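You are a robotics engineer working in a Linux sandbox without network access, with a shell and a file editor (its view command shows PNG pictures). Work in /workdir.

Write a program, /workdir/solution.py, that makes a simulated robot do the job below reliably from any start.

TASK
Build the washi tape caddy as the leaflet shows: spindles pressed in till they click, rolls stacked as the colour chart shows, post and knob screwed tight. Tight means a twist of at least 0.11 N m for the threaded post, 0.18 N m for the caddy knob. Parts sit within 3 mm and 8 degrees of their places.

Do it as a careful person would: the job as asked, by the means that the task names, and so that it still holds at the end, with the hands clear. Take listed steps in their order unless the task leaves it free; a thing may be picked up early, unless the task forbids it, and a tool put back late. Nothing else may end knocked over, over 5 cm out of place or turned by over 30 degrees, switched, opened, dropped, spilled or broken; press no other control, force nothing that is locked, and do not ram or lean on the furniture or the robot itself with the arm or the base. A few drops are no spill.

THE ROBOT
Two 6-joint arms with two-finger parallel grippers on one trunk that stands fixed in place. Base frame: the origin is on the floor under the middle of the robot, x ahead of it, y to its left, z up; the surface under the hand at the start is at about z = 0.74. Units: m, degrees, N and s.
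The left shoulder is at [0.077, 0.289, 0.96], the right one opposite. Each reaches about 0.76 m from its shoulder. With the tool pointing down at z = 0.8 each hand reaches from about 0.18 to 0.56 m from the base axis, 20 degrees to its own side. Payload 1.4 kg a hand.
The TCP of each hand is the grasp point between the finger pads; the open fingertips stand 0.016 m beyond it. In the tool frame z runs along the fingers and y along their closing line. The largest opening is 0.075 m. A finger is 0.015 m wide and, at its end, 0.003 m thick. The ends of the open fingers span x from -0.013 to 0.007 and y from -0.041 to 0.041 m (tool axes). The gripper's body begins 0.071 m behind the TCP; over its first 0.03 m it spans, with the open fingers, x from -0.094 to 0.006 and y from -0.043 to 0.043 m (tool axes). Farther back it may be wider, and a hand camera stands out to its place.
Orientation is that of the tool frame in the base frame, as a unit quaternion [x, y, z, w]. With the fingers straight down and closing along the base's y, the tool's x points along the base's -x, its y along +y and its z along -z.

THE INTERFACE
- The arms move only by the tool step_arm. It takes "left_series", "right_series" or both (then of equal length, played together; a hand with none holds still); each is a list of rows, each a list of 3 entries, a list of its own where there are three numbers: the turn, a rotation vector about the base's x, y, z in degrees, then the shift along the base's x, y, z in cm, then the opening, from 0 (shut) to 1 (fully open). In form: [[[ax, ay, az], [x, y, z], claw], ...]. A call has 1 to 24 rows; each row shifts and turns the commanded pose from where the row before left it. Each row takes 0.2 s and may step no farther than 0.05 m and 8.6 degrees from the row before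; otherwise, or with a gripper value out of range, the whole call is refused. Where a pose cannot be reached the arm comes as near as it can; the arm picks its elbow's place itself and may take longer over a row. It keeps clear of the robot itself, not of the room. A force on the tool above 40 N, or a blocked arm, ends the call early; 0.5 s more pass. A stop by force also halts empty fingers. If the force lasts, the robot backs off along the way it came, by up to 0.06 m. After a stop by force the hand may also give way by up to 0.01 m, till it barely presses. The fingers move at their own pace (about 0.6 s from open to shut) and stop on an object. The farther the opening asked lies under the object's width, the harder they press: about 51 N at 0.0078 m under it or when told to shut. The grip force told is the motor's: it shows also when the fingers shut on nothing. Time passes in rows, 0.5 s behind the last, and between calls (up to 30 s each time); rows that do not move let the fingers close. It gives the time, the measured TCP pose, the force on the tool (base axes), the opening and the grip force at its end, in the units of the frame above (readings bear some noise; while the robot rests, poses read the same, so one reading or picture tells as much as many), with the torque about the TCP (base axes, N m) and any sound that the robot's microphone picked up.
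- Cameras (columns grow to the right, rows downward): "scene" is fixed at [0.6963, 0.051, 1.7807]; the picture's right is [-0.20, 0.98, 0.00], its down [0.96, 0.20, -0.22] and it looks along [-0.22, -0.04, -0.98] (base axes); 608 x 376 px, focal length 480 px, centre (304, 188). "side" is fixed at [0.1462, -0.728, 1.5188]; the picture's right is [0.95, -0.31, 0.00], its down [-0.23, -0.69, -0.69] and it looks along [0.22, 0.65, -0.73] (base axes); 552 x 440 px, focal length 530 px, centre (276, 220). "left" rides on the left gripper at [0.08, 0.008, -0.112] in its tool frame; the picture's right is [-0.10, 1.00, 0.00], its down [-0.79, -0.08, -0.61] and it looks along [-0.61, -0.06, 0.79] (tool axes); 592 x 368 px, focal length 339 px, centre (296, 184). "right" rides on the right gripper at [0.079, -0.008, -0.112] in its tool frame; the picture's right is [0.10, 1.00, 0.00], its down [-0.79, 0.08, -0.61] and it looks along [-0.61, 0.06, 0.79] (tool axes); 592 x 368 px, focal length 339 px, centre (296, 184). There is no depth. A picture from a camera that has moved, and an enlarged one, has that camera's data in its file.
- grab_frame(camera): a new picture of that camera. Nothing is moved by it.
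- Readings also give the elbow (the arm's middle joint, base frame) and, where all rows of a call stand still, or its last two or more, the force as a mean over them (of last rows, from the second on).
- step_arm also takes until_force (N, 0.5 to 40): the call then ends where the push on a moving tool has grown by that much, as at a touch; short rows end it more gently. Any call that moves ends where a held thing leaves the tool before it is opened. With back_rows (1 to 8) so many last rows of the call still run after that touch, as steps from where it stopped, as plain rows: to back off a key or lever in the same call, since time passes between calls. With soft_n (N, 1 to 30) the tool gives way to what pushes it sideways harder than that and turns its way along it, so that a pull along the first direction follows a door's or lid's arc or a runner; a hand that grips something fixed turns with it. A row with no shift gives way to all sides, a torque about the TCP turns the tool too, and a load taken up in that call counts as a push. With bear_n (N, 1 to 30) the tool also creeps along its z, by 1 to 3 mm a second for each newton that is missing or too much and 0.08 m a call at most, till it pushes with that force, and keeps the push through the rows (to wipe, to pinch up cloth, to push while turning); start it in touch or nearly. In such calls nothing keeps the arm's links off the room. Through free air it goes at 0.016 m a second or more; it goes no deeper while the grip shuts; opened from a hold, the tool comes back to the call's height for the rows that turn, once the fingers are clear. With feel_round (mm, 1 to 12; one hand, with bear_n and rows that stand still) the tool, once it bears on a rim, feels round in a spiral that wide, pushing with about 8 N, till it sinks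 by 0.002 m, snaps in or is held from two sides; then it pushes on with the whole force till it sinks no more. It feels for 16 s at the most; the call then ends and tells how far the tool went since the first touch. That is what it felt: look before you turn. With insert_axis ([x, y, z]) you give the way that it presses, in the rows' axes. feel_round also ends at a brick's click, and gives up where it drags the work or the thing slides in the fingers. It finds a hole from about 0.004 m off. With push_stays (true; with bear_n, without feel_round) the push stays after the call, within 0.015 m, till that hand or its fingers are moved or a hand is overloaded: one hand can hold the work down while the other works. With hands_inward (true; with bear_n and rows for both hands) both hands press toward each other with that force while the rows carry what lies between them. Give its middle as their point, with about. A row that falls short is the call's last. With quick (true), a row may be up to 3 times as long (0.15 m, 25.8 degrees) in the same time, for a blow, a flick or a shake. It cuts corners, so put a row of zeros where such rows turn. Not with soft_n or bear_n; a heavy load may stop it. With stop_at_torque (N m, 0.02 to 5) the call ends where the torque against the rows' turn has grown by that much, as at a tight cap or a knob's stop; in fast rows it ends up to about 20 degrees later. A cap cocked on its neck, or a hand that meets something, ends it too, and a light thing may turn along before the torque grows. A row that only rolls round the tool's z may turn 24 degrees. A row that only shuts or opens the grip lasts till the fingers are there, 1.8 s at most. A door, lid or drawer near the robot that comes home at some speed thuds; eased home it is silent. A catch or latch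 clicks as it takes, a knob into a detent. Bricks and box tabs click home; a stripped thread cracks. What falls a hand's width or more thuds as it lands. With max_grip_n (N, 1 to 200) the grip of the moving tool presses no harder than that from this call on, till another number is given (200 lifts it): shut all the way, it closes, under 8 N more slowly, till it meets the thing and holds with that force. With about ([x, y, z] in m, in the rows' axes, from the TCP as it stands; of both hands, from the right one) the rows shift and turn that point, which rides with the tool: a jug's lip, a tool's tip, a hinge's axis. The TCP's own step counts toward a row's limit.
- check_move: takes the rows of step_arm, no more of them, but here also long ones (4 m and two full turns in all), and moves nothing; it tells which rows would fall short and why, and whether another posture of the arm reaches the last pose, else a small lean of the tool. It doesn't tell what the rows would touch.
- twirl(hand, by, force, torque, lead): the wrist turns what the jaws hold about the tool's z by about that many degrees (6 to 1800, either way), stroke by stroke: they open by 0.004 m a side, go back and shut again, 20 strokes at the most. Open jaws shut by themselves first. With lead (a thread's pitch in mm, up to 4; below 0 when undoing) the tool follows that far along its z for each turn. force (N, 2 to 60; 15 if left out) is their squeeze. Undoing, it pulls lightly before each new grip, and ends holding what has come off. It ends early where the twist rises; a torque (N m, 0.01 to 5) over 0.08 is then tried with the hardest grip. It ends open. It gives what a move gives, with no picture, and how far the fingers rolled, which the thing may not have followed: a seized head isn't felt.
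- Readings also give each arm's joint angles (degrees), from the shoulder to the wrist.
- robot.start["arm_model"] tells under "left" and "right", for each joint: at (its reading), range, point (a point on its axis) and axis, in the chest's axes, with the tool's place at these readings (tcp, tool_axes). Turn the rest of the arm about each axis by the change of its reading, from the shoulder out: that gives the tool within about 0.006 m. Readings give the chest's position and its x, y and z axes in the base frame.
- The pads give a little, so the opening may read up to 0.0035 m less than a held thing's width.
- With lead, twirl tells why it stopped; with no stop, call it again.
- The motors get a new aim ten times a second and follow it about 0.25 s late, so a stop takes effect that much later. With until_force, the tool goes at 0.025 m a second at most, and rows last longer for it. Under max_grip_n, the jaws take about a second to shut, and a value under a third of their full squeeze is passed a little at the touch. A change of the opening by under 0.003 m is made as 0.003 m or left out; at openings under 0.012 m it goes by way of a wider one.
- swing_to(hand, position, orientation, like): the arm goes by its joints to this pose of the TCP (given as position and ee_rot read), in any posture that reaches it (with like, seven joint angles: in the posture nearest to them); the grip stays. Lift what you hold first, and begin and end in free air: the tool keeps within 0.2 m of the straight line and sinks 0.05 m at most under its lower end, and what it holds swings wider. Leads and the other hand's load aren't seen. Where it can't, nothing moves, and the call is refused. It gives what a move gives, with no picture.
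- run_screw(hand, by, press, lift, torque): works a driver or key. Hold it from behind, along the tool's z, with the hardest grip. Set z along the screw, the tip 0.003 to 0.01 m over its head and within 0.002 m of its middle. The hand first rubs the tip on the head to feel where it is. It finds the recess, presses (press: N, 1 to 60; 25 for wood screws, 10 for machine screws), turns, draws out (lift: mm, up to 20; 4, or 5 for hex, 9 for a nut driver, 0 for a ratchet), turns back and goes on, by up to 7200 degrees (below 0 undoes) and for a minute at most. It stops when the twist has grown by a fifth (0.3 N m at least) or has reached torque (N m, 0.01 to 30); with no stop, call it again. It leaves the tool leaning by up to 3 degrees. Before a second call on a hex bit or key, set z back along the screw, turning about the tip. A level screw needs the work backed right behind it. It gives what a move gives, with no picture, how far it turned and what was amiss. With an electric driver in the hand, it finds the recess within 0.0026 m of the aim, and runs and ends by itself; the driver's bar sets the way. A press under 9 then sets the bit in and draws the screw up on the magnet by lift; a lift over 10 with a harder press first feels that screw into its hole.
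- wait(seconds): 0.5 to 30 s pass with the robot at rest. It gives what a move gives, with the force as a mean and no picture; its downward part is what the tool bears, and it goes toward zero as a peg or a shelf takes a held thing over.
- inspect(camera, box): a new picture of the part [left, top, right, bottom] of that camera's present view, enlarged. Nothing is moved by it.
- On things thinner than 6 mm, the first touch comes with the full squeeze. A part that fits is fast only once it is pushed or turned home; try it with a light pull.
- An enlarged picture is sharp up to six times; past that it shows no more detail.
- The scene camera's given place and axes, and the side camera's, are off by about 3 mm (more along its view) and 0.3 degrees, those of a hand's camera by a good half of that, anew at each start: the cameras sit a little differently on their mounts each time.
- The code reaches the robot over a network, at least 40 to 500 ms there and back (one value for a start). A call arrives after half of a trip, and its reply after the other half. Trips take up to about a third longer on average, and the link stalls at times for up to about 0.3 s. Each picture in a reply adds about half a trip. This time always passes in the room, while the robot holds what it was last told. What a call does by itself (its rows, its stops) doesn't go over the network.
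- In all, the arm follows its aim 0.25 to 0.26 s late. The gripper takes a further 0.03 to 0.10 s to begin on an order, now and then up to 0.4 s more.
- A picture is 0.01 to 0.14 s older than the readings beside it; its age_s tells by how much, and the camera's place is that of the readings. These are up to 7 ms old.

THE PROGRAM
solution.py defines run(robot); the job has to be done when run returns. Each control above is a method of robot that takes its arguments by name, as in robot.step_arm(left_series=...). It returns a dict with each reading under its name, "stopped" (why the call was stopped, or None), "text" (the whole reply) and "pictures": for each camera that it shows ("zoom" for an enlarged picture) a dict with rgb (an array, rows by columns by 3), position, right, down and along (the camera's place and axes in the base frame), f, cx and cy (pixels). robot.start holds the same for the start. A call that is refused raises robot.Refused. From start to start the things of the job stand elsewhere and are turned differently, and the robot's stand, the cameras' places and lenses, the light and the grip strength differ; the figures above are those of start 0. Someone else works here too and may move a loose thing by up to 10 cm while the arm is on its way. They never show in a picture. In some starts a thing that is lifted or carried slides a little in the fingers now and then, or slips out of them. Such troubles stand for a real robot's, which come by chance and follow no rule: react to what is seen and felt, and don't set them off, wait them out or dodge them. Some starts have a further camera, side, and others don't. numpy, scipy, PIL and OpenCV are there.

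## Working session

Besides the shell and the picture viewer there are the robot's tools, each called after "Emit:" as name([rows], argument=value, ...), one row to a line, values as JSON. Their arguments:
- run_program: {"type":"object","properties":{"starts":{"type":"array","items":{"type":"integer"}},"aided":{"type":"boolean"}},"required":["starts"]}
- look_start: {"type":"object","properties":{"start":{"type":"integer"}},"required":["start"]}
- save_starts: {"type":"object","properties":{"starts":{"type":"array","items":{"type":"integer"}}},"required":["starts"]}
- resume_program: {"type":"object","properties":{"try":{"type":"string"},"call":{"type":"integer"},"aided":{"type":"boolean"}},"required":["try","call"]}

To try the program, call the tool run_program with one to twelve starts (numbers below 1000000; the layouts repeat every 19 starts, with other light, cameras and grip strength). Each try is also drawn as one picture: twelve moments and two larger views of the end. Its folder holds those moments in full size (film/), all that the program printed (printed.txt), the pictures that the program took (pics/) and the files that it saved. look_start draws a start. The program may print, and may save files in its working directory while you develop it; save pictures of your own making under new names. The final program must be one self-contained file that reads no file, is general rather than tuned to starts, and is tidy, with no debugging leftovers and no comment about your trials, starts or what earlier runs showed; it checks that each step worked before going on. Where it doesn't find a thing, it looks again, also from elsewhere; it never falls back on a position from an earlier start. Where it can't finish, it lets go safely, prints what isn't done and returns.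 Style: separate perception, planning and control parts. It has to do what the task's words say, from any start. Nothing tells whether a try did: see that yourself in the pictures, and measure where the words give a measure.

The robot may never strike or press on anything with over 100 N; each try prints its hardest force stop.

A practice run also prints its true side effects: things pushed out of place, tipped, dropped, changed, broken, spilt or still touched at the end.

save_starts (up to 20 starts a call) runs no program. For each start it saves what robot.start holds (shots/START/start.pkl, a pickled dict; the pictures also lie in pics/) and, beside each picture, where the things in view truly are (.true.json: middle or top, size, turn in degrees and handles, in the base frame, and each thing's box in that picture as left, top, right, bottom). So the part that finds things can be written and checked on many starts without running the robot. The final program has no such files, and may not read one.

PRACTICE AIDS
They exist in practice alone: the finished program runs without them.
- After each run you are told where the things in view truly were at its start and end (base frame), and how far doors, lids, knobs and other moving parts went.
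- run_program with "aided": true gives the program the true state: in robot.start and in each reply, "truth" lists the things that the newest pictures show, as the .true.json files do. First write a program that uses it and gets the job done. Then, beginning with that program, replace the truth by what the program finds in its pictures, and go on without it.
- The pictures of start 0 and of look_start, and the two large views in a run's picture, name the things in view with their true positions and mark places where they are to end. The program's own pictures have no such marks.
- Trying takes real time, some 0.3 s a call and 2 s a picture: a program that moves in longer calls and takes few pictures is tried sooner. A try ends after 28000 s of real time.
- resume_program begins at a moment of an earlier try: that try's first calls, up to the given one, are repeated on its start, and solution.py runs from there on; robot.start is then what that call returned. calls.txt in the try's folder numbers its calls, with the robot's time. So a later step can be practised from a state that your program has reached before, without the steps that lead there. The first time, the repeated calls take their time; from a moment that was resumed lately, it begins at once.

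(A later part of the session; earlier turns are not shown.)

Emit:
run_program(starts=[74,76,77,78,79,80,81,82,83,84,85,113])

```text
start 74: the program ran to its end; ended at 1517 s after 729 calls; force stops 1, the hardest at 40 N; side effects: none; picture: runs/029_start74/film.png
truly, at the start (base frame, m): black washi roll middle [0.371, 0.251, 0.756], turned -95.0 degrees; brown washi roll middle [0.338, -0.356, 0.753], turned -62.0 degrees; grey washi roll middle [0.31, -0.121, 0.747], turned -150.0 degrees; white washi roll middle [0.489, -0.345, 0.756], turned -64.0 degrees; red washi roll middle [0.406, 0.117, 0.756], turned 65.0 degrees; orange washi roll middle [0.531, 0.113, 0.756], turned -75.0 degrees; yellow washi roll middle [0.503, 0.327, 0.756], turned 9.0 degrees; pink washi roll middle [0.395, -0.155, 0.756], turned 59.0 degrees; purple washi roll middle [0.404, -0.279, 0.756], turned 31.0 degrees; blue washi roll middle [0.313, -0.23, 0.747], turned -124.0 degrees; teal washi roll middle [0.292, 0.151, 0.747], turned 41.0 degrees; green washi roll middle [0.48, 0.207, 0.756], turned -60.0 degrees; three-armed plate middle [0.589, -0.27, 0.761], turned -90.0 degrees; threaded post middle [0.61, -0.155, 0.79], turned 90.0 degrees; spindle middle [0.617, 0.289, 0.761], turned -102.0 degrees; spindle middle [0.561, 0.21, 0.761], turned -3.0 degrees
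truly, at the end (base frame, m): black washi roll middle [0.583, -0.004, 0.774], turned -156.0 degrees; brown washi roll middle [0.583, -0.005, 0.789], turned -79.0 degrees; grey washi roll middle [0.584, -0.002, 0.804], turned 131.0 degrees; white washi roll middle [0.585, -0.004, 0.819], turned 49.0 degrees; red washi roll middle [0.516, 0.031, 0.774], turned 17.0 degrees; orange washi roll middle [0.516, 0.031, 0.789], turned -91.0 degrees; yellow washi roll middle [0.516, 0.031, 0.804], turned 52.0 degrees; pink washi roll middle [0.516, 0.032, 0.819], turned 91.0 degrees; purple washi roll middle [0.519, -0.047, 0.774], turned 33.0 degrees; blue washi roll middle [0.519, -0.046, 0.789], turned 57.0 degrees; teal washi roll middle [0.519, -0.046, 0.804], turned 3.0 degrees; green washi roll middle [0.519, -0.045, 0.819], turned -69.0 degrees; three-armed plate middle [0.55, -0.005, 0.837], turned -88.0 degrees; threaded post middle [0.538, -0.006, 0.808], turned 113.0 degrees; spindle middle [0.518, -0.046, 0.799], turned 98.0 degrees; spindle middle [0.583, -0.004, 0.799], turned -169.0 degrees
back spindle: the spindle has not clicked
right spindle: the left arm was stopped: stopped in row 5 (left hand): the force on the tool passed its limit at 40 N (the readings are from after the stop); the commanded pose is now the measured one
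right spindle: the spindle has slipped out
The caddy is built.
t 1516.5 exceptions 0
calls 729 cpu 315

start 76: the program ran to its end; ended at 1250 s after 681 calls; force stops 0; side effects: none; picture: runs/029_start76/film.png
truly, at the start (base frame, m): black washi roll middle [0.438, 0.281, 0.756], turned 133.0 degrees; brown washi roll middle [0.303, -0.131, 0.747], turned -73.0 degrees; grey washi roll middle [0.496, -0.311, 0.756], turned -29.0 degrees; white washi roll middle [0.477, -0.446, 0.752], turned 140.0 degrees; red washi roll middle [0.293, 0.229, 0.747], turned -82.0 degrees; orange washi roll middle [0.419, 0.069, 0.756], turned -58.0 degrees; yellow washi roll middle [0.564, 0.243, 0.756], turned -114.0 degrees; pink washi roll middle [0.549, -0.189, 0.756], turned 125.0 degrees; purple washi roll middle [0.395, -0.348, 0.756], turned -98.0 degrees; blue washi roll middle [0.391, -0.416, 0.756], turned 116.0 degrees; teal washi roll middle [0.304, -0.038, 0.747], turned -8.0 degrees; green washi roll middle [0.295, 0.15, 0.747], turned 109.0 degrees; three-armed plate middle [0.589, -0.32, 0.761], turned -90.0 degrees; threaded post middle [0.61, -0.205, 0.79], turned 90.0 degrees; spindle middle [0.506, 0.318, 0.751], turned 95.0 degrees; spindle middle [0.492, 0.038, 0.761], turned -104.0 degrees
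truly, at the end (base frame, m): black washi roll middle [0.586, -0.062, 0.774], turned 83.0 degrees; brown washi roll middle [0.586, -0.062, 0.789], turned -162.0 degrees; white washi roll middle [0.585, -0.061, 0.819], turned -118.0 degrees; red washi roll middle [0.519, -0.025, 0.774], turned -20.0 degrees; yellow washi roll middle [0.52, -0.024, 0.804], turned -83.0 degrees; pink washi roll middle [0.52, -0.025, 0.819], turned 159.0 degrees; purple washi roll middle [0.521, -0.102, 0.774], turned -96.0 degrees; teal washi roll middle [0.521, -0.103, 0.804], turned 142.0 degrees; green washi roll middle [0.521, -0.102, 0.819], turned 58.0 degrees; three-armed plate middle [0.553, -0.063, 0.837], turned -89.0 degrees; threaded post middle [0.541, -0.063, 0.808], turned 111.0 degrees; spindle middle [0.518, -0.025, 0.799], turned 56.0 degrees; spindle middle [0.52, -0.103, 0.799], turned -140.0 degrees; spindle middle [0.586, -0.062, 0.799], turned 100.0 degrees; caddy knob middle [0.541, -0.063, 0.859], turned -1.0 degrees
back spindle: the spindle is not where it was
The caddy is built.
t 1250.0 exceptions 0
calls 681 cpu 230

start 77: the program ran to its end; ended at 1277 s after 633 calls; force stops 0; side effects: none; picture: runs/029_start77/film.png
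truly, at the start (base frame, m): black washi roll middle [0.415, 0.384, 0.756], turned -114.0 degrees; brown washi roll middle [0.247, -0.1, 0.747], turned 161.0 degrees; grey washi roll middle [0.429, -0.189, 0.756], turned -3.0 degrees; white washi roll middle [0.396, -0.31, 0.756], turned -56.0 degrees; red washi roll middle [0.459, 0.148, 0.756], turned -107.0 degrees; orange washi roll middle [0.38, 0.257, 0.756], turned -53.0 degrees; yellow washi roll middle [0.326, 0.321, 0.756], turned 99.0 degrees; pink washi roll middle [0.253, -0.201, 0.747], turned -5.0 degrees; purple washi roll middle [0.373, -0.104, 0.756], turned -96.0 degrees; blue washi roll middle [0.242, -0.29, 0.747], turned 40.0 degrees; teal washi roll middle [0.493, 0.264, 0.756], turned 128.0 degrees; green washi roll middle [0.313, 0.16, 0.756], turned -138.0 degrees; three-armed plate middle [0.539, -0.22, 0.761], turned -90.0 degrees; threaded post middle [0.56, -0.105, 0.79], turned 90.0 degrees; spindle middle [0.495, 0.316, 0.76], turned -87.0 degrees; spindle middle [0.315, 0.248, 0.76], turned -60.0 degrees
truly, at the end (base frame, m): black washi roll middle [0.519, 0.03, 0.774], turned -150.0 degrees; brown washi roll middle [0.521, 0.028, 0.789], turned -126.0 degrees; grey washi roll middle [0.521, 0.028, 0.804], turned -19.0 degrees; white washi roll middle [0.521, 0.027, 0.819], turned -93.0 degrees; red washi roll middle [0.457, 0.073, 0.774], turned -103.0 degrees; orange washi roll middle [0.457, 0.074, 0.789], turned -37.0 degrees; yellow washi roll middle [0.458, 0.074, 0.804], turned -137.0 degrees; pink washi roll middle [0.458, 0.074, 0.819], turned 79.0 degrees; purple washi roll middle [0.45, -0.003, 0.774], turned 78.0 degrees; blue washi roll middle [0.45, -0.003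, 0.789], turned 43.0 degrees; teal washi roll middle [0.45, -0.003, 0.804], turned -69.0 degrees; green washi roll middle [0.45, -0.003, 0.819], turned 45.0 degrees; three-armed plate middle [0.486, 0.032, 0.837], turned -96.0 degrees; threaded post middle [0.475, 0.033, 0.808], turned 105.0 degrees; spindle middle [0.519, 0.028, 0.799], turned 37.0 degrees; spindle middle [0.456, 0.074, 0.799], turned 161.0 degrees
The caddy is built.
t 1277.2 exceptions 0
calls 633 cpu 186

start 78: the program ran to its end; ended at 1492 s after 772 calls; force stops 0; side effects: none; picture: runs/029_start78/film.png
truly, at the start (base frame, m): black washi roll middle [0.625, 0.343, 0.747], turned 148.0 degrees; brown washi roll middle [0.519, -0.207, 0.756], turned 115.0 degrees; grey washi roll middle [0.533, -0.289, 0.756], turned -27.0 degrees; white washi roll middle [0.572, -0.382, 0.756], turned 54.0 degrees; red washi roll middle [0.388, 0.286, 0.747], turned -56.0 degrees; orange washi roll middle [0.44, 0.173, 0.753], turned 159.0 degrees; yellow washi roll middle [0.477, 0.301, 0.753], turned 76.0 degrees; pink washi roll middle [0.441, -0.185, 0.754], turned -129.0 degrees; purple washi roll middle [0.396, -0.301, 0.747], turned 157.0 degrees; blue washi roll middle [0.407, -0.394, 0.747], turned -111.0 degrees; teal washi roll middle [0.394, -0.039, 0.747], turned -156.0 degrees; green washi roll middle [0.659, 0.058, 0.756], turned 98.0 degrees; three-armed plate middle [0.689, -0.32, 0.761], turned -90.0 degrees; threaded post middle [0.71, -0.205, 0.79], turned 90.0 degrees; spindle middle [0.481, 0.23, 0.76], turned 120.0 degrees; spindle middle [0.498, 0.15, 0.76], turned -38.0 degrees
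truly, at the end (base frame, m): black washi roll middle [0.687, -0.058, 0.774], turned 97.0 degrees; brown washi roll middle [0.687, -0.061, 0.789], turned 112.0 degrees; grey washi roll middle [0.686, -0.061, 0.804], turned 13.0 degrees; white washi roll middle [0.688, -0.06, 0.819], turned 30.0 degrees; red washi roll middle [0.616, -0.03, 0.774], turned -20.0 degrees; orange washi roll middle [0.616, -0.029, 0.789], turned 115.0 degrees; yellow washi roll middle [0.616, -0.031, 0.804], turned -47.0 degrees; pink washi roll middle [0.616, -0.03, 0.819], turned -22.0 degrees; purple washi roll middle [0.626, -0.106, 0.774], turned -124.0 degrees; blue washi roll middle [0.626, -0.107, 0.789], turned -34.0 degrees; teal washi roll middle [0.626, -0.107, 0.804], turned -168.0 degrees; green washi roll middle [0.626, -0.107, 0.819], turned 96.0 degrees; three-armed plate middle [0.635, -0.057, 0.837], turned 37.0 degrees; threaded post middle [0.642, -0.065, 0.808], turned 98.0 degrees; spindle middle [0.625, -0.106, 0.799], turned -154.0 degrees; spindle middle [0.686, -0.059, 0.799], turned 166.0 degrees
left spindle: the spindle is not where it was
plate: the plate sits badly in the hand
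The caddy is built.
t 1492.4 exceptions 0
calls 772 cpu 241

start 79: the program ran to its end; ended at 1249 s after 702 calls; force stops 0; side effects: none; picture: runs/029_start79/film.png
truly, at the start (base frame, m): black washi roll middle [0.411, 0.182, 0.756], turned 148.0 degrees; brown washi roll middle [0.44, 0.074, 0.756], turned 99.0 degrees; grey washi roll middle [0.306, -0.442, 0.747], turned -55.0 degrees; white washi roll middle [0.5, -0.441, 0.753], turned -166.0 degrees; red washi roll middle [0.339, 0.068, 0.753], turned 77.0 degrees; orange washi roll middle [0.338, 0.139, 0.753], turned 171.0 degrees; yellow washi roll middle [0.538, 0.225, 0.756], turned 179.0 degrees; pink washi roll middle [0.29, -0.271, 0.747], turned 89.0 degrees; purple washi roll middle [0.29, -0.169, 0.747], turned 57.0 degrees; blue washi roll middle [0.289, -0.051, 0.747], turned 59.0 degrees; teal washi roll middle [0.553, 0.088, 0.756], turned -85.0 degrees; green washi roll middle [0.29, 0.226, 0.747], turned 87.0 degrees; three-armed plate middle [0.589, -0.32, 0.761], turned -90.0 degrees; threaded post middle [0.61, -0.205, 0.79], turned 90.0 degrees; spindle middle [0.444, 0.273, 0.76], turned -6.0 degrees; spindle middle [0.501, 0.128, 0.76], turned -115.0 degrees
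truly, at the end (base frame, m): black washi roll middle [0.585, -0.058, 0.774], turned 102.0 degrees; brown washi roll middle [0.585, -0.059, 0.789], turned 38.0 degrees; grey washi roll middle [0.584, -0.057, 0.804], turned -59.0 degrees; white washi roll middle [0.584, -0.057, 0.819], turned -39.0 degrees; red washi roll middle [0.515, -0.025, 0.774], turned -142.0 degrees; orange washi roll middle [0.516, -0.024, 0.789], turned -17.0 degrees; yellow washi roll middle [0.516, -0.022, 0.804], turned 180.0 degrees; pink washi roll middle [0.516, -0.024, 0.819], turned 33.0 degrees; purple washi roll middle [0.52, -0.101, 0.774], turned -112.0 degrees; blue washi roll middle [0.52, -0.101, 0.789], turned -88.0 degrees; teal washi roll middle [0.52, -0.101, 0.804], turned -30.0 degrees; green washi roll middle [0.52, -0.101, 0.819], turned -9.0 degrees; three-armed plate middle [0.55, -0.06, 0.837], turned -87.0 degrees; threaded post middle [0.539, -0.061, 0.808], turned 113.0 degrees; spindle middle [0.584, -0.058, 0.799], turned 126.0 degrees; spindle middle [0.514, -0.023, 0.799], turned 46.0 degrees
grey roll: the grey roll is not where it was
knob: the knob does not go on
The caddy is built.
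t 1248.7 exceptions 0
calls 702 cpu 203

start 80: the program ran to its end; ended at 1507 s after 668 calls; force stops 0; side effects: none; picture: runs/029_start80/film.png
truly, at the start (base frame, m): black washi roll middle [0.45, 0.403, 0.753], turned 90.0 degrees; brown washi roll middle [0.415, -0.105, 0.756], turned 137.0 degrees; grey washi roll middle [0.252, -0.282, 0.747], turned 82.0 degrees; white washi roll middle [0.473, -0.312, 0.756], turned -11.0 degrees; red washi roll middle [0.234, 0.324, 0.747], turned 111.0 degrees; orange washi roll middle [0.404, 0.261, 0.756], turned 108.0 degrees; yellow washi roll middle [0.312, 0.399, 0.754], turned -125.0 degrees; pink washi roll middle [0.339, -0.233, 0.756], turned 44.0 degrees; purple washi roll middle [0.338, -0.157, 0.756], turned -109.0 degrees; blue washi roll middle [0.255, -0.075, 0.747], turned 154.0 degrees; teal washi roll middle [0.238, 0.195, 0.747], turned -125.0 degrees; green washi roll middle [0.235, 0.115, 0.747], turned 168.0 degrees; three-armed plate middle [0.539, -0.22, 0.761], turned -90.0 degrees; threaded post middle [0.56, -0.105, 0.79], turned 90.0 degrees; spindle middle [0.515, 0.354, 0.76], turned 19.0 degrees; spindle middle [0.395, 0.178, 0.76], turned -84.0 degrees
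truly, at the end (base frame, m): black washi roll middle [0.536, 0.031, 0.774], turned 8.0 degrees; brown washi roll middle [0.534, 0.029, 0.789], turned 166.0 degrees; grey washi roll middle [0.537, 0.029, 0.804], turned 29.0 degrees; white washi roll middle [0.537, 0.03, 0.819], turned -35.0 degrees; red washi roll middle [0.47, 0.07, 0.774], turned 118.0 degrees; yellow washi roll middle [0.47, 0.069, 0.804], turned -140.0 degrees; pink washi roll middle [0.469, 0.069, 0.819], turned 134.0 degrees; purple washi roll middle [0.466, -0.006, 0.774], turned -169.0 degrees; blue washi roll middle [0.467, -0.006, 0.789], turned -9.0 degrees; teal washi roll middle [0.467, -0.009, 0.804], turned 33.0 degrees; green washi roll middle [0.466, -0.008, 0.819], turned 126.0 degrees; three-armed plate middle [0.502, 0.03, 0.837], turned -91.0 degrees; threaded post middle [0.49, 0.031, 0.808], turned 99.0 degrees; spindle middle [0.467, -0.008, 0.799], turned 80.0 degrees; spindle middle [0.535, 0.03, 0.799], turned 120.0 degrees; spindle middle [0.468, 0.07, 0.799], turned 23.0 degrees
The caddy is built.
t 1507.0 exceptions 0
calls 668 cpu 251

start 81: the program ran to its end; ended at 1320 s after 666 calls; force stops 0; side effects: none; picture: runs/029_start81/film.png
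truly, at the start (base frame, m): black washi roll middle [0.35, 0.481, 0.747], turned -33.0 degrees; brown washi roll middle [0.431, 0.207, 0.756], turned 177.0 degrees; grey washi roll middle [0.281, -0.278, 0.756], turned 110.0 degrees; white washi roll middle [0.371, -0.233, 0.756], turned 132.0 degrees; red washi roll middle [0.21, 0.222, 0.747], turned -177.0 degrees; orange washi roll middle [0.186, 0.335, 0.747], turned 177.0 degrees; yellow washi roll middle [0.432, 0.391, 0.756], turned 93.0 degrees; pink washi roll middle [0.339, -0.047, 0.756], turned 131.0 degrees; purple washi roll middle [0.193, 0.141, 0.747], turned -158.0 degrees; blue washi roll middle [0.19, -0.158, 0.747], turned 61.0 degrees; teal washi roll middle [0.351, 0.217, 0.756], turned 82.0 degrees; green washi roll middle [0.287, 0.3, 0.756], turned -80.0 degrees; three-armed plate middle [0.489, -0.17, 0.761], turned -90.0 degrees; threaded post middle [0.51, -0.055, 0.79], turned 90.0 degrees; spindle middle [0.502, 0.394, 0.76], turned 10.0 degrees; spindle middle [0.51, 0.285, 0.793], turned 90.0 degrees
truly, at the end (base frame, m): black washi roll middle [0.49, 0.085, 0.774], turned -163.0 degrees; brown washi roll middle [0.489, 0.085, 0.789], turned 136.0 degrees; grey washi roll middle [0.488, 0.087, 0.804], turned 50.0 degrees; white washi roll middle [0.489, 0.086, 0.819], turned 102.0 degrees; red washi roll middle [0.421, 0.123, 0.774], turned -68.0 degrees; orange washi roll middle [0.421, 0.122, 0.789], turned -132.0 degrees; yellow washi roll middle [0.421, 0.122, 0.804], turned -136.0 degrees; pink washi roll middle [0.421, 0.122, 0.819], turned 152.0 degrees; purple washi roll middle [0.421, 0.047, 0.774], turned 34.0 degrees; blue washi roll middle [0.421, 0.047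, 0.789], turned -107.0 degrees; teal washi roll middle [0.421, 0.044, 0.804], turned -157.0 degrees; green washi roll middle [0.422, 0.046, 0.819], turned -70.0 degrees; three-armed plate middle [0.455, 0.084, 0.837], turned -89.0 degrees; threaded post middle [0.444, 0.085, 0.808], turned 111.0 degrees; spindle middle [0.422, 0.045, 0.799], turned -49.0 degrees; spindle middle [0.489, 0.085, 0.799], turned 81.0 degrees
left spindle: the left hand has met something
left spindle: the left hand has met something
red roll: the red roll is not where it was
The caddy is built.
t 1319.6 exceptions 0
calls 666 cpu 290

start 82: the program ran to its end; ended at 1284 s after 680 calls; force stops 0; side effects: none; picture: runs/029_start82/film.png
truly, at the start (base frame, m): black washi roll middle [0.615, 0.277, 0.756], turned -50.0 degrees; brown washi roll middle [0.304, -0.251, 0.747], turned 29.0 degrees; grey washi roll middle [0.456, -0.218, 0.756], turned 7.0 degrees; white washi roll middle [0.498, -0.39, 0.756], turned -157.0 degrees; red washi roll middle [0.409, 0.064, 0.756], turned 9.0 degrees; orange washi roll middle [0.293, 0.05, 0.747], turned 66.0 degrees; yellow washi roll middle [0.535, 0.211, 0.756], turned 130.0 degrees; pink washi roll middle [0.356, -0.184, 0.756], turned 90.0 degrees; purple washi roll middle [0.442, -0.278, 0.756], turned 83.0 degrees; blue washi roll middle [0.388, -0.4, 0.756], turned 77.0 degrees; teal washi roll middle [0.312, 0.165, 0.747], turned 84.0 degrees; green washi roll middle [0.514, 0.042, 0.756], turned 154.0 degrees; three-armed plate middle [0.589, -0.32, 0.761], turned -90.0 degrees; threaded post middle [0.61, -0.205, 0.79], turned 90.0 degrees; spindle middle [0.502, 0.273, 0.76], turned -158.0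 degrees; spindle middle [0.571, 0.111, 0.76], turned 2.0 degrees
truly, at the end (base frame, m): black washi roll middle [0.584, -0.083, 0.774], turned -50.0 degrees; brown washi roll middle [0.585, -0.082, 0.789], turned 93.0 degrees; grey washi roll middle [0.585, -0.083, 0.804], turned -64.0 degrees; white washi roll middle [0.586, -0.083, 0.819], turned 130.0 degrees; red washi roll middle [0.529, -0.029, 0.774], turned 4.0 degrees; orange washi roll middle [0.529, -0.03, 0.789], turned -116.0 degrees; yellow washi roll middle [0.529, -0.03, 0.804], turned -180.0 degrees; pink washi roll middle [0.529, -0.029, 0.819], turned -163.0 degrees; purple washi roll middle [0.511, -0.105, 0.774], turned 89.0 degrees; blue washi roll middle [0.512, -0.104, 0.789], turned -29.0 degrees; green washi roll middle [0.512, -0.106, 0.819], turned 160.0 degrees; three-armed plate middle [0.552, -0.075, 0.837], turned -103.0 degrees; threaded post middle [0.541, -0.072, 0.808], turned -113.0 degrees; spindle middle [0.527, -0.029, 0.799], turned 125.0 degrees; spindle middle [0.51, -0.105, 0.799], turned 136.0 degrees; spindle middle [0.585, -0.082, 0.799], turned -129.0 degrees
post: the post has slipped out
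The caddy is built.
t 1283.9 exceptions 0
calls 680 cpu 207

start 83: the program ran to its end; ended at 1178 s after 639 calls; force stops 0; side effects: none; picture: runs/029_start83/film.png
truly, at the start (base frame, m): black washi roll middle [0.551, 0.43, 0.756], turned -37.0 degrees; brown washi roll middle [0.338, -0.266, 0.753], turned -9.0 degrees; grey washi roll middle [0.292, -0.203, 0.747], turned 107.0 degrees; white washi roll middle [0.468, -0.269, 0.756], turned 101.0 degrees; red washi roll middle [0.532, 0.324, 0.756], turned 170.0 degrees; orange washi roll middle [0.298, 0.034, 0.747], turned -67.0 degrees; yellow washi roll middle [0.391, 0.408, 0.756], turned 174.0 degrees; pink washi roll middle [0.46, -0.048, 0.756], turned 119.0 degrees; purple washi roll middle [0.46, -0.172, 0.756], turned -89.0 degrees; blue washi roll middle [0.38, -0.169, 0.756], turned -8.0 degrees; teal washi roll middle [0.297, 0.146, 0.747], turned -132.0 degrees; green washi roll middle [0.301, 0.374, 0.747], turned 19.0 degrees; three-armed plate middle [0.589, -0.17, 0.761], turned -90.0 degrees; threaded post middle [0.61, -0.055, 0.79], turned 90.0 degrees; spindle middle [0.617, 0.42, 0.76], turned -136.0 degrees; spindle middle [0.309, 0.279, 0.751], turned -33.0 degrees
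truly, at the end (base frame, m): black washi roll middle [0.587, 0.095, 0.774], turned -10.0 degrees; brown washi roll middle [0.586, 0.097, 0.789], turned 62.0 degrees; grey washi roll middle [0.585, 0.097, 0.804], turned 153.0 degrees; white washi roll middle [0.587, 0.097, 0.819], turned 154.0 degrees; red washi roll middle [0.522, 0.139, 0.774], turned 157.0 degrees; orange washi roll middle [0.521, 0.138, 0.789], turned 88.0 degrees; yellow washi roll middle [0.523, 0.139, 0.804], turned -154.0 degrees; pink washi roll middle [0.523, 0.139, 0.819], turned 134.0 degrees; purple washi roll middle [0.518, 0.063, 0.774], turned -53.0 degrees; blue washi roll middle [0.518, 0.062, 0.789], turned -52.0 degrees; teal washi roll middle [0.517, 0.063, 0.804], turned -57.0 degrees; green washi roll middle [0.517, 0.063, 0.819], turned 4.0 degrees; three-armed plate middle [0.553, 0.098, 0.837], turned -94.0 degrees; threaded post middle [0.542, 0.098, 0.808], turned 105.0 degrees; spindle middle [0.522, 0.139, 0.799], turned 97.0 degrees; spindle middle [0.587, 0.095, 0.799], turned 96.0 degrees
brown roll: the brown roll has slipped out
The caddy is built.
t 1177.9 exceptions 0
calls 639 cpu 183

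start 84: the program ran to its end; ended at 1486 s after 705 calls; force stops 0; side effects: none; picture: runs/029_start84/film.png
truly, at the start (base frame, m): black washi roll middle [0.665, 0.294, 0.755], turned -124.0 degrees; brown washi roll middle [0.535, -0.198, 0.756], turned 149.0 degrees; grey washi roll middle [0.358, -0.277, 0.747], turned 175.0 degrees; white washi roll middle [0.484, -0.427, 0.756], turned -7.0 degrees; red washi roll middle [0.587, 0.064, 0.756], turned -165.0 degrees; orange washi roll middle [0.363, -0.036, 0.747], turned 7.0 degrees; yellow washi roll middle [0.488, 0.282, 0.756], turned -24.0 degrees; pink washi roll middle [0.362, -0.124, 0.747], turned 134.0 degrees; purple washi roll middle [0.467, -0.222, 0.756], turned -159.0 degrees; blue washi roll middle [0.386, -0.35, 0.753], turned -99.0 degrees; teal washi roll middle [0.507, 0.049, 0.756], turned 149.0 degrees; green washi roll middle [0.344, 0.042, 0.747], turned -49.0 degrees; three-armed plate middle [0.639, -0.32, 0.761], turned -90.0 degrees; threaded post middle [0.66, -0.205, 0.79], turned 90.0 degrees; spindle middle [0.547, 0.223, 0.76], turned -2.0 degrees; spindle middle [0.572, 0.16, 0.76], turned -133.0 degrees
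truly, at the end (base frame, m): black washi roll middle [0.639, -0.063, 0.774], turned -178.0 degrees; brown washi roll middle [0.638, -0.061, 0.789], turned -156.0 degrees; grey washi roll middle [0.639, -0.06, 0.804], turned 121.0 degrees; white washi roll middle [0.639, -0.063, 0.819], turned -35.0 degrees; red washi roll middle [0.57, -0.027, 0.774], turned -180.0 degrees; orange washi roll middle [0.57, -0.028, 0.789], turned 32.0 degrees; yellow washi roll middle [0.57, -0.028, 0.804], turned -38.0 degrees; pink washi roll middle [0.57, -0.028, 0.819], turned 169.0 degrees; purple washi roll middle [0.576, -0.104, 0.774], turned -74.0 degrees; blue washi roll middle [0.576, -0.105, 0.789], turned -74.0 degrees; teal washi roll middle [0.576, -0.104, 0.804], turned 124.0 degrees; green washi roll middle [0.576, -0.104, 0.819], turned -86.0 degrees; three-armed plate middle [0.588, -0.055, 0.837], turned 34.0 degrees; threaded post middle [0.594, -0.064, 0.808], turned 106.0 degrees; spindle middle [0.568, -0.027, 0.799], turned 135.0 degrees; spindle middle [0.574, -0.105, 0.799], turned 143.0 degrees
left spindle: the left spindle is not seen to be home
teal roll: the teal roll has slipped out
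plate: the plate has slipped out
The caddy is built.
t 1485.9 exceptions 0
calls 705 cpu 215

start 85: the program ran to its end; ended at 1447 s after 662 calls; force stops 0; side effects: none; picture: runs/029_start85/film.png
truly, at the start (base frame, m): black washi roll middle [0.511, 0.31, 0.756], turned -40.0 degrees; brown washi roll middle [0.201, 0.092, 0.747], turned 104.0 degrees; grey washi roll middle [0.214, -0.074, 0.747], turned 79.0 degrees; white washi roll middle [0.323, -0.378, 0.756], turned -101.0 degrees; red washi roll middle [0.231, 0.308, 0.752], turned -88.0 degrees; orange washi roll middle [0.295, 0.188, 0.756], turned -35.0 degrees; yellow washi roll middle [0.431, 0.244, 0.756], turned -50.0 degrees; pink washi roll middle [0.191, -0.267, 0.747], turned 139.0 degrees; purple washi roll middle [0.336, -0.261, 0.756], turned 152.0 degrees; teal washi roll middle [0.327, 0.091, 0.756], turned -54.0 degrees; green washi roll middle [0.423, 0.139, 0.756], turned -163.0 degrees; three-armed plate middle [0.489, -0.27, 0.761], turned -90.0 degrees; threaded post middle [0.51, -0.155, 0.79], turned 90.0 degrees; spindle middle [0.436, 0.419, 0.752], turned 93.0 degrees; spindle middle [0.234, 0.198, 0.757], turned 142.0 degrees; spindle middle [0.409, 0.08, 0.76], turned 153.0 degrees
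truly, at the end (base frame, m): black washi roll middle [0.488, -0.026, 0.774], turned -90.0 degrees; brown washi roll middle [0.487, -0.024, 0.789], turned 64.0 degrees; grey washi roll middle [0.487, -0.028, 0.804], turned 49.0 degrees; white washi roll middle [0.488, -0.026, 0.819], turned -91.0 degrees; red washi roll middle [0.42, 0.012, 0.774], turned -19.0 degrees; orange washi roll middle [0.421, 0.013, 0.789], turned -3.0 degrees; yellow washi roll middle [0.421, 0.013, 0.804], turned 102.0 degrees; pink washi roll middle [0.421, 0.013, 0.819], turned 59.0 degrees; purple washi roll middle [0.42, -0.063, 0.774], turned 38.0 degrees; teal washi roll middle [0.42, -0.066, 0.804], turned -95.0 degrees; green washi roll middle [0.42, -0.066, 0.819], turned -163.0 degrees; three-armed plate middle [0.453, -0.026, 0.837], turned -90.0 degrees; threaded post middle [0.441, -0.026, 0.808], turned 110.0 degrees; spindle middle [0.419, 0.013, 0.799], turned 102.0 degrees; spindle middle [0.419, -0.065, 0.799], turned -149.0 degrees; spindle middle [0.486, -0.026, 0.799], turned -69.0 degrees
The caddy is built.
t 1446.6 exceptions 0
calls 662 cpu 224

start 113: the program ran to its end; ended at 144 s after 65 calls; force stops 0; side effects: caddy post is still touched; picture: runs/029_start113/film.png
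truly, at the start (base frame, m): black washi roll middle [0.26, 0.278, 0.756], turned 107.0 degrees; brown washi roll middle [0.423, -0.198, 0.756], turned -159.0 degrees; grey washi roll middle [0.26, -0.44, 0.753], turned 30.0 degrees; white washi roll middle [0.399, -0.378, 0.756], turned 76.0 degrees; red washi roll middle [0.202, 0.089, 0.747], turned -7.0 degrees; orange washi roll middle [0.431, 0.134, 0.756], turned 135.0 degrees; yellow washi roll middle [0.436, 0.234, 0.756], turned -67.0 degrees; pink washi roll middle [0.333, -0.182, 0.756], turned -114.0 degrees; purple washi roll middle [0.217, -0.259, 0.747], turned -124.0 degrees; blue washi roll middle [0.321, -0.261, 0.756], turned 100.0 degrees; teal washi roll middle [0.201, 0.189, 0.747], turned 45.0 degrees; green washi roll middle [0.31, 0.063, 0.756], turned 3.0 degrees; three-armed plate middle [0.489, -0.32, 0.761], turned -90.0 degrees; threaded post middle [0.51, -0.205, 0.79], turned 90.0 degrees; spindle middle [0.355, 0.275, 0.76], turned -115.0 degrees; spindle middle [0.452, 0.066, 0.76], turned -80.0 degrees
truly, at the end (base frame, m): black washi roll middle [0.26, 0.278, 0.756], turned 107.0 degrees; brown washi roll middle [0.423, -0.198, 0.756], turned -159.0 degrees; grey washi roll middle [0.26, -0.44, 0.753], turned 30.0 degrees; white washi roll middle [0.399, -0.378, 0.756], turned 76.0 degrees; red washi roll middle [0.202, 0.089, 0.747], turned -7.0 degrees; orange washi roll middle [0.431, 0.134, 0.756], turned 135.0 degrees; yellow washi roll middle [0.436, 0.234, 0.756], turned -67.0 degrees; pink washi roll middle [0.333, -0.182, 0.756], turned -114.0 degrees; purple washi roll middle [0.217, -0.259, 0.747], turned -124.0 degrees; blue washi roll middle [0.321,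 -0.261, 0.756], turned 100.0 degrees; teal washi roll middle [0.201, 0.189, 0.747], turned 45.0 degrees; green washi roll middle [0.31, 0.063, 0.756], turned 3.0 degrees; three-armed plate middle [0.489, -0.32, 0.761], turned -90.0 degrees; threaded post middle [0.438, -0.073, 0.903], turned 130.0 degrees; spindle middle [0.353, 0.286, 0.76], turned 101.0 degrees; spindle middle [0.445, 0.072, 0.761], turned 139.0 degrees
post: the post sits badly in the hand
post: the post can't be laid down
post: the post can't be laid down
post: the post can't be laid down
post: the post can't be laid down
post: the post can't be laid down
post: the post can't be laid down
post: the post can't be laid down
post: the post can't be laid down
Stopped: the post has failed 9 times.
Not done: post, back spindle, left spindle, right spindle, black roll, brown roll, grey roll, white roll, red roll, orange roll, yellow roll, pink roll, purple roll, blue roll, teal roll, green roll, plate, knob.
t 144.2 exceptions 0
calls 65 cpu 39
```

```bash
cd /workdir; ls; wc -l src/*; cat runs/029_start113/notes.txt | cut -c1-220 | head -120
```

```text
build.sh
calib1.py
calib2.py
calib3.py
calib4.py
dev.py
devlib.py
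e2.py
e3.py
e4.py
lib0.py
meas.py
measure2.py
mock.py
mont.py
pics
replay.py
runs
shots
solution.py
src
start0
t_cal.py
t_cal2.py
t_cal3.py
t_fing.py
t_plan.py
t_show.py
t_spot.py
t_spot2.py
t_within.py
tmp
x_1.py
x_10.py
x_2.py
x_3.py
x_4.py
x_5.py
x_6.py
x_7.py
x_8.py
x_9.py
x_collect.py
x_dev.py
x_lib.py
    25 src/10_head.py
   481 src/20_geometry.py
    89 src/25_linkage.py
   298 src/30_fit.py
   110 src/35_spot.py
   314 src/40_survey.py
   110 src/45_calibrate.py
   468 src/50_plan.py
   220 src/60_arm.py
   510 src/70_work.py
   146 src/80_job.py
    14 src/90_run.py
  2785 total
[14] doubted []
[14] parts 21 {'back': ['black', 'brown', 'grey', 'white'], 'left': ['red', 'orange', 'yellow', 'pink'], 'right': ['purple', 'blue', 'teal', 'green']}
[31] calibration 7 [-0.35  1.21 -1.21  0.99  0.97  0.81] 22
[48] calibration 7 [-0.28  0.23 -1.46  0.13 -0.42 -2.35] 22
[48] CKPT 0 cpu 30.09
[48] STEP post 115.4
[52] pick post right 0.1451 sup=0.89/191 d=[ 0.61  0.65 -0.    3.71 -3.71 -1.5 ] sd=[0.09 0.18 0.5  0.31 0.05 0.48]
[57] shut 0.0187 41.4 [ 0.44 -0.23  0.11  0.11  1.06  0.32]
[59]   anchor left sup=0.68/238 d=[-0.06  0.21  0.13  0.91 -3.11  0.42] sd=[0.07 0.07 0.22 0.14 0.41 0.2 ]
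[59] place 0.01424 lean 10
[61]   follow sup=0.70/239 d=[ 0.01  0.   -1.21  0.15 -0.16 -0.03] sd=[0.02 0.02 0.24 0.08 0.15 0.05]
[62]   anchor right sup=0.97/146 d=[0.29 0.02 1.39 4.64 0.07 0.54] sd=[0.13 0.13 0.1  0.08 0.07 0.13]
[62]   held sup=0.53/239 d=[ 0.11 -2.62 -0.   -1.3  -1.83  2.31] sd=[0.26 0.3  0.47 0.26 0.22 0.31] wide 3.764 5.923 
[62]   reversed 6.548 against 5.923
[62] place inf lean 170.6
[62] MISHAP the post sits badly in the hand
[62] STEP post 137.5
[63] MISHAP the post can't be laid down
[63] STEP post 140.1
[64] MISHAP the post can't be laid down
[64] STEP post 142.3
[65] MISHAP the post can't be laid down
[65] STEP post 144.2
[65] MISHAP the post can't be laid down
[65] STEP post 144.2
[65] MISHAP the post can't be laid down
[65] STEP post 144.2
[65] MISHAP the post can't be laid down
[65] STEP post 144.2
[65] MISHAP the post can't be laid down
[65] STEP post 144.2
[65] MISHAP the post can't be laid down
```

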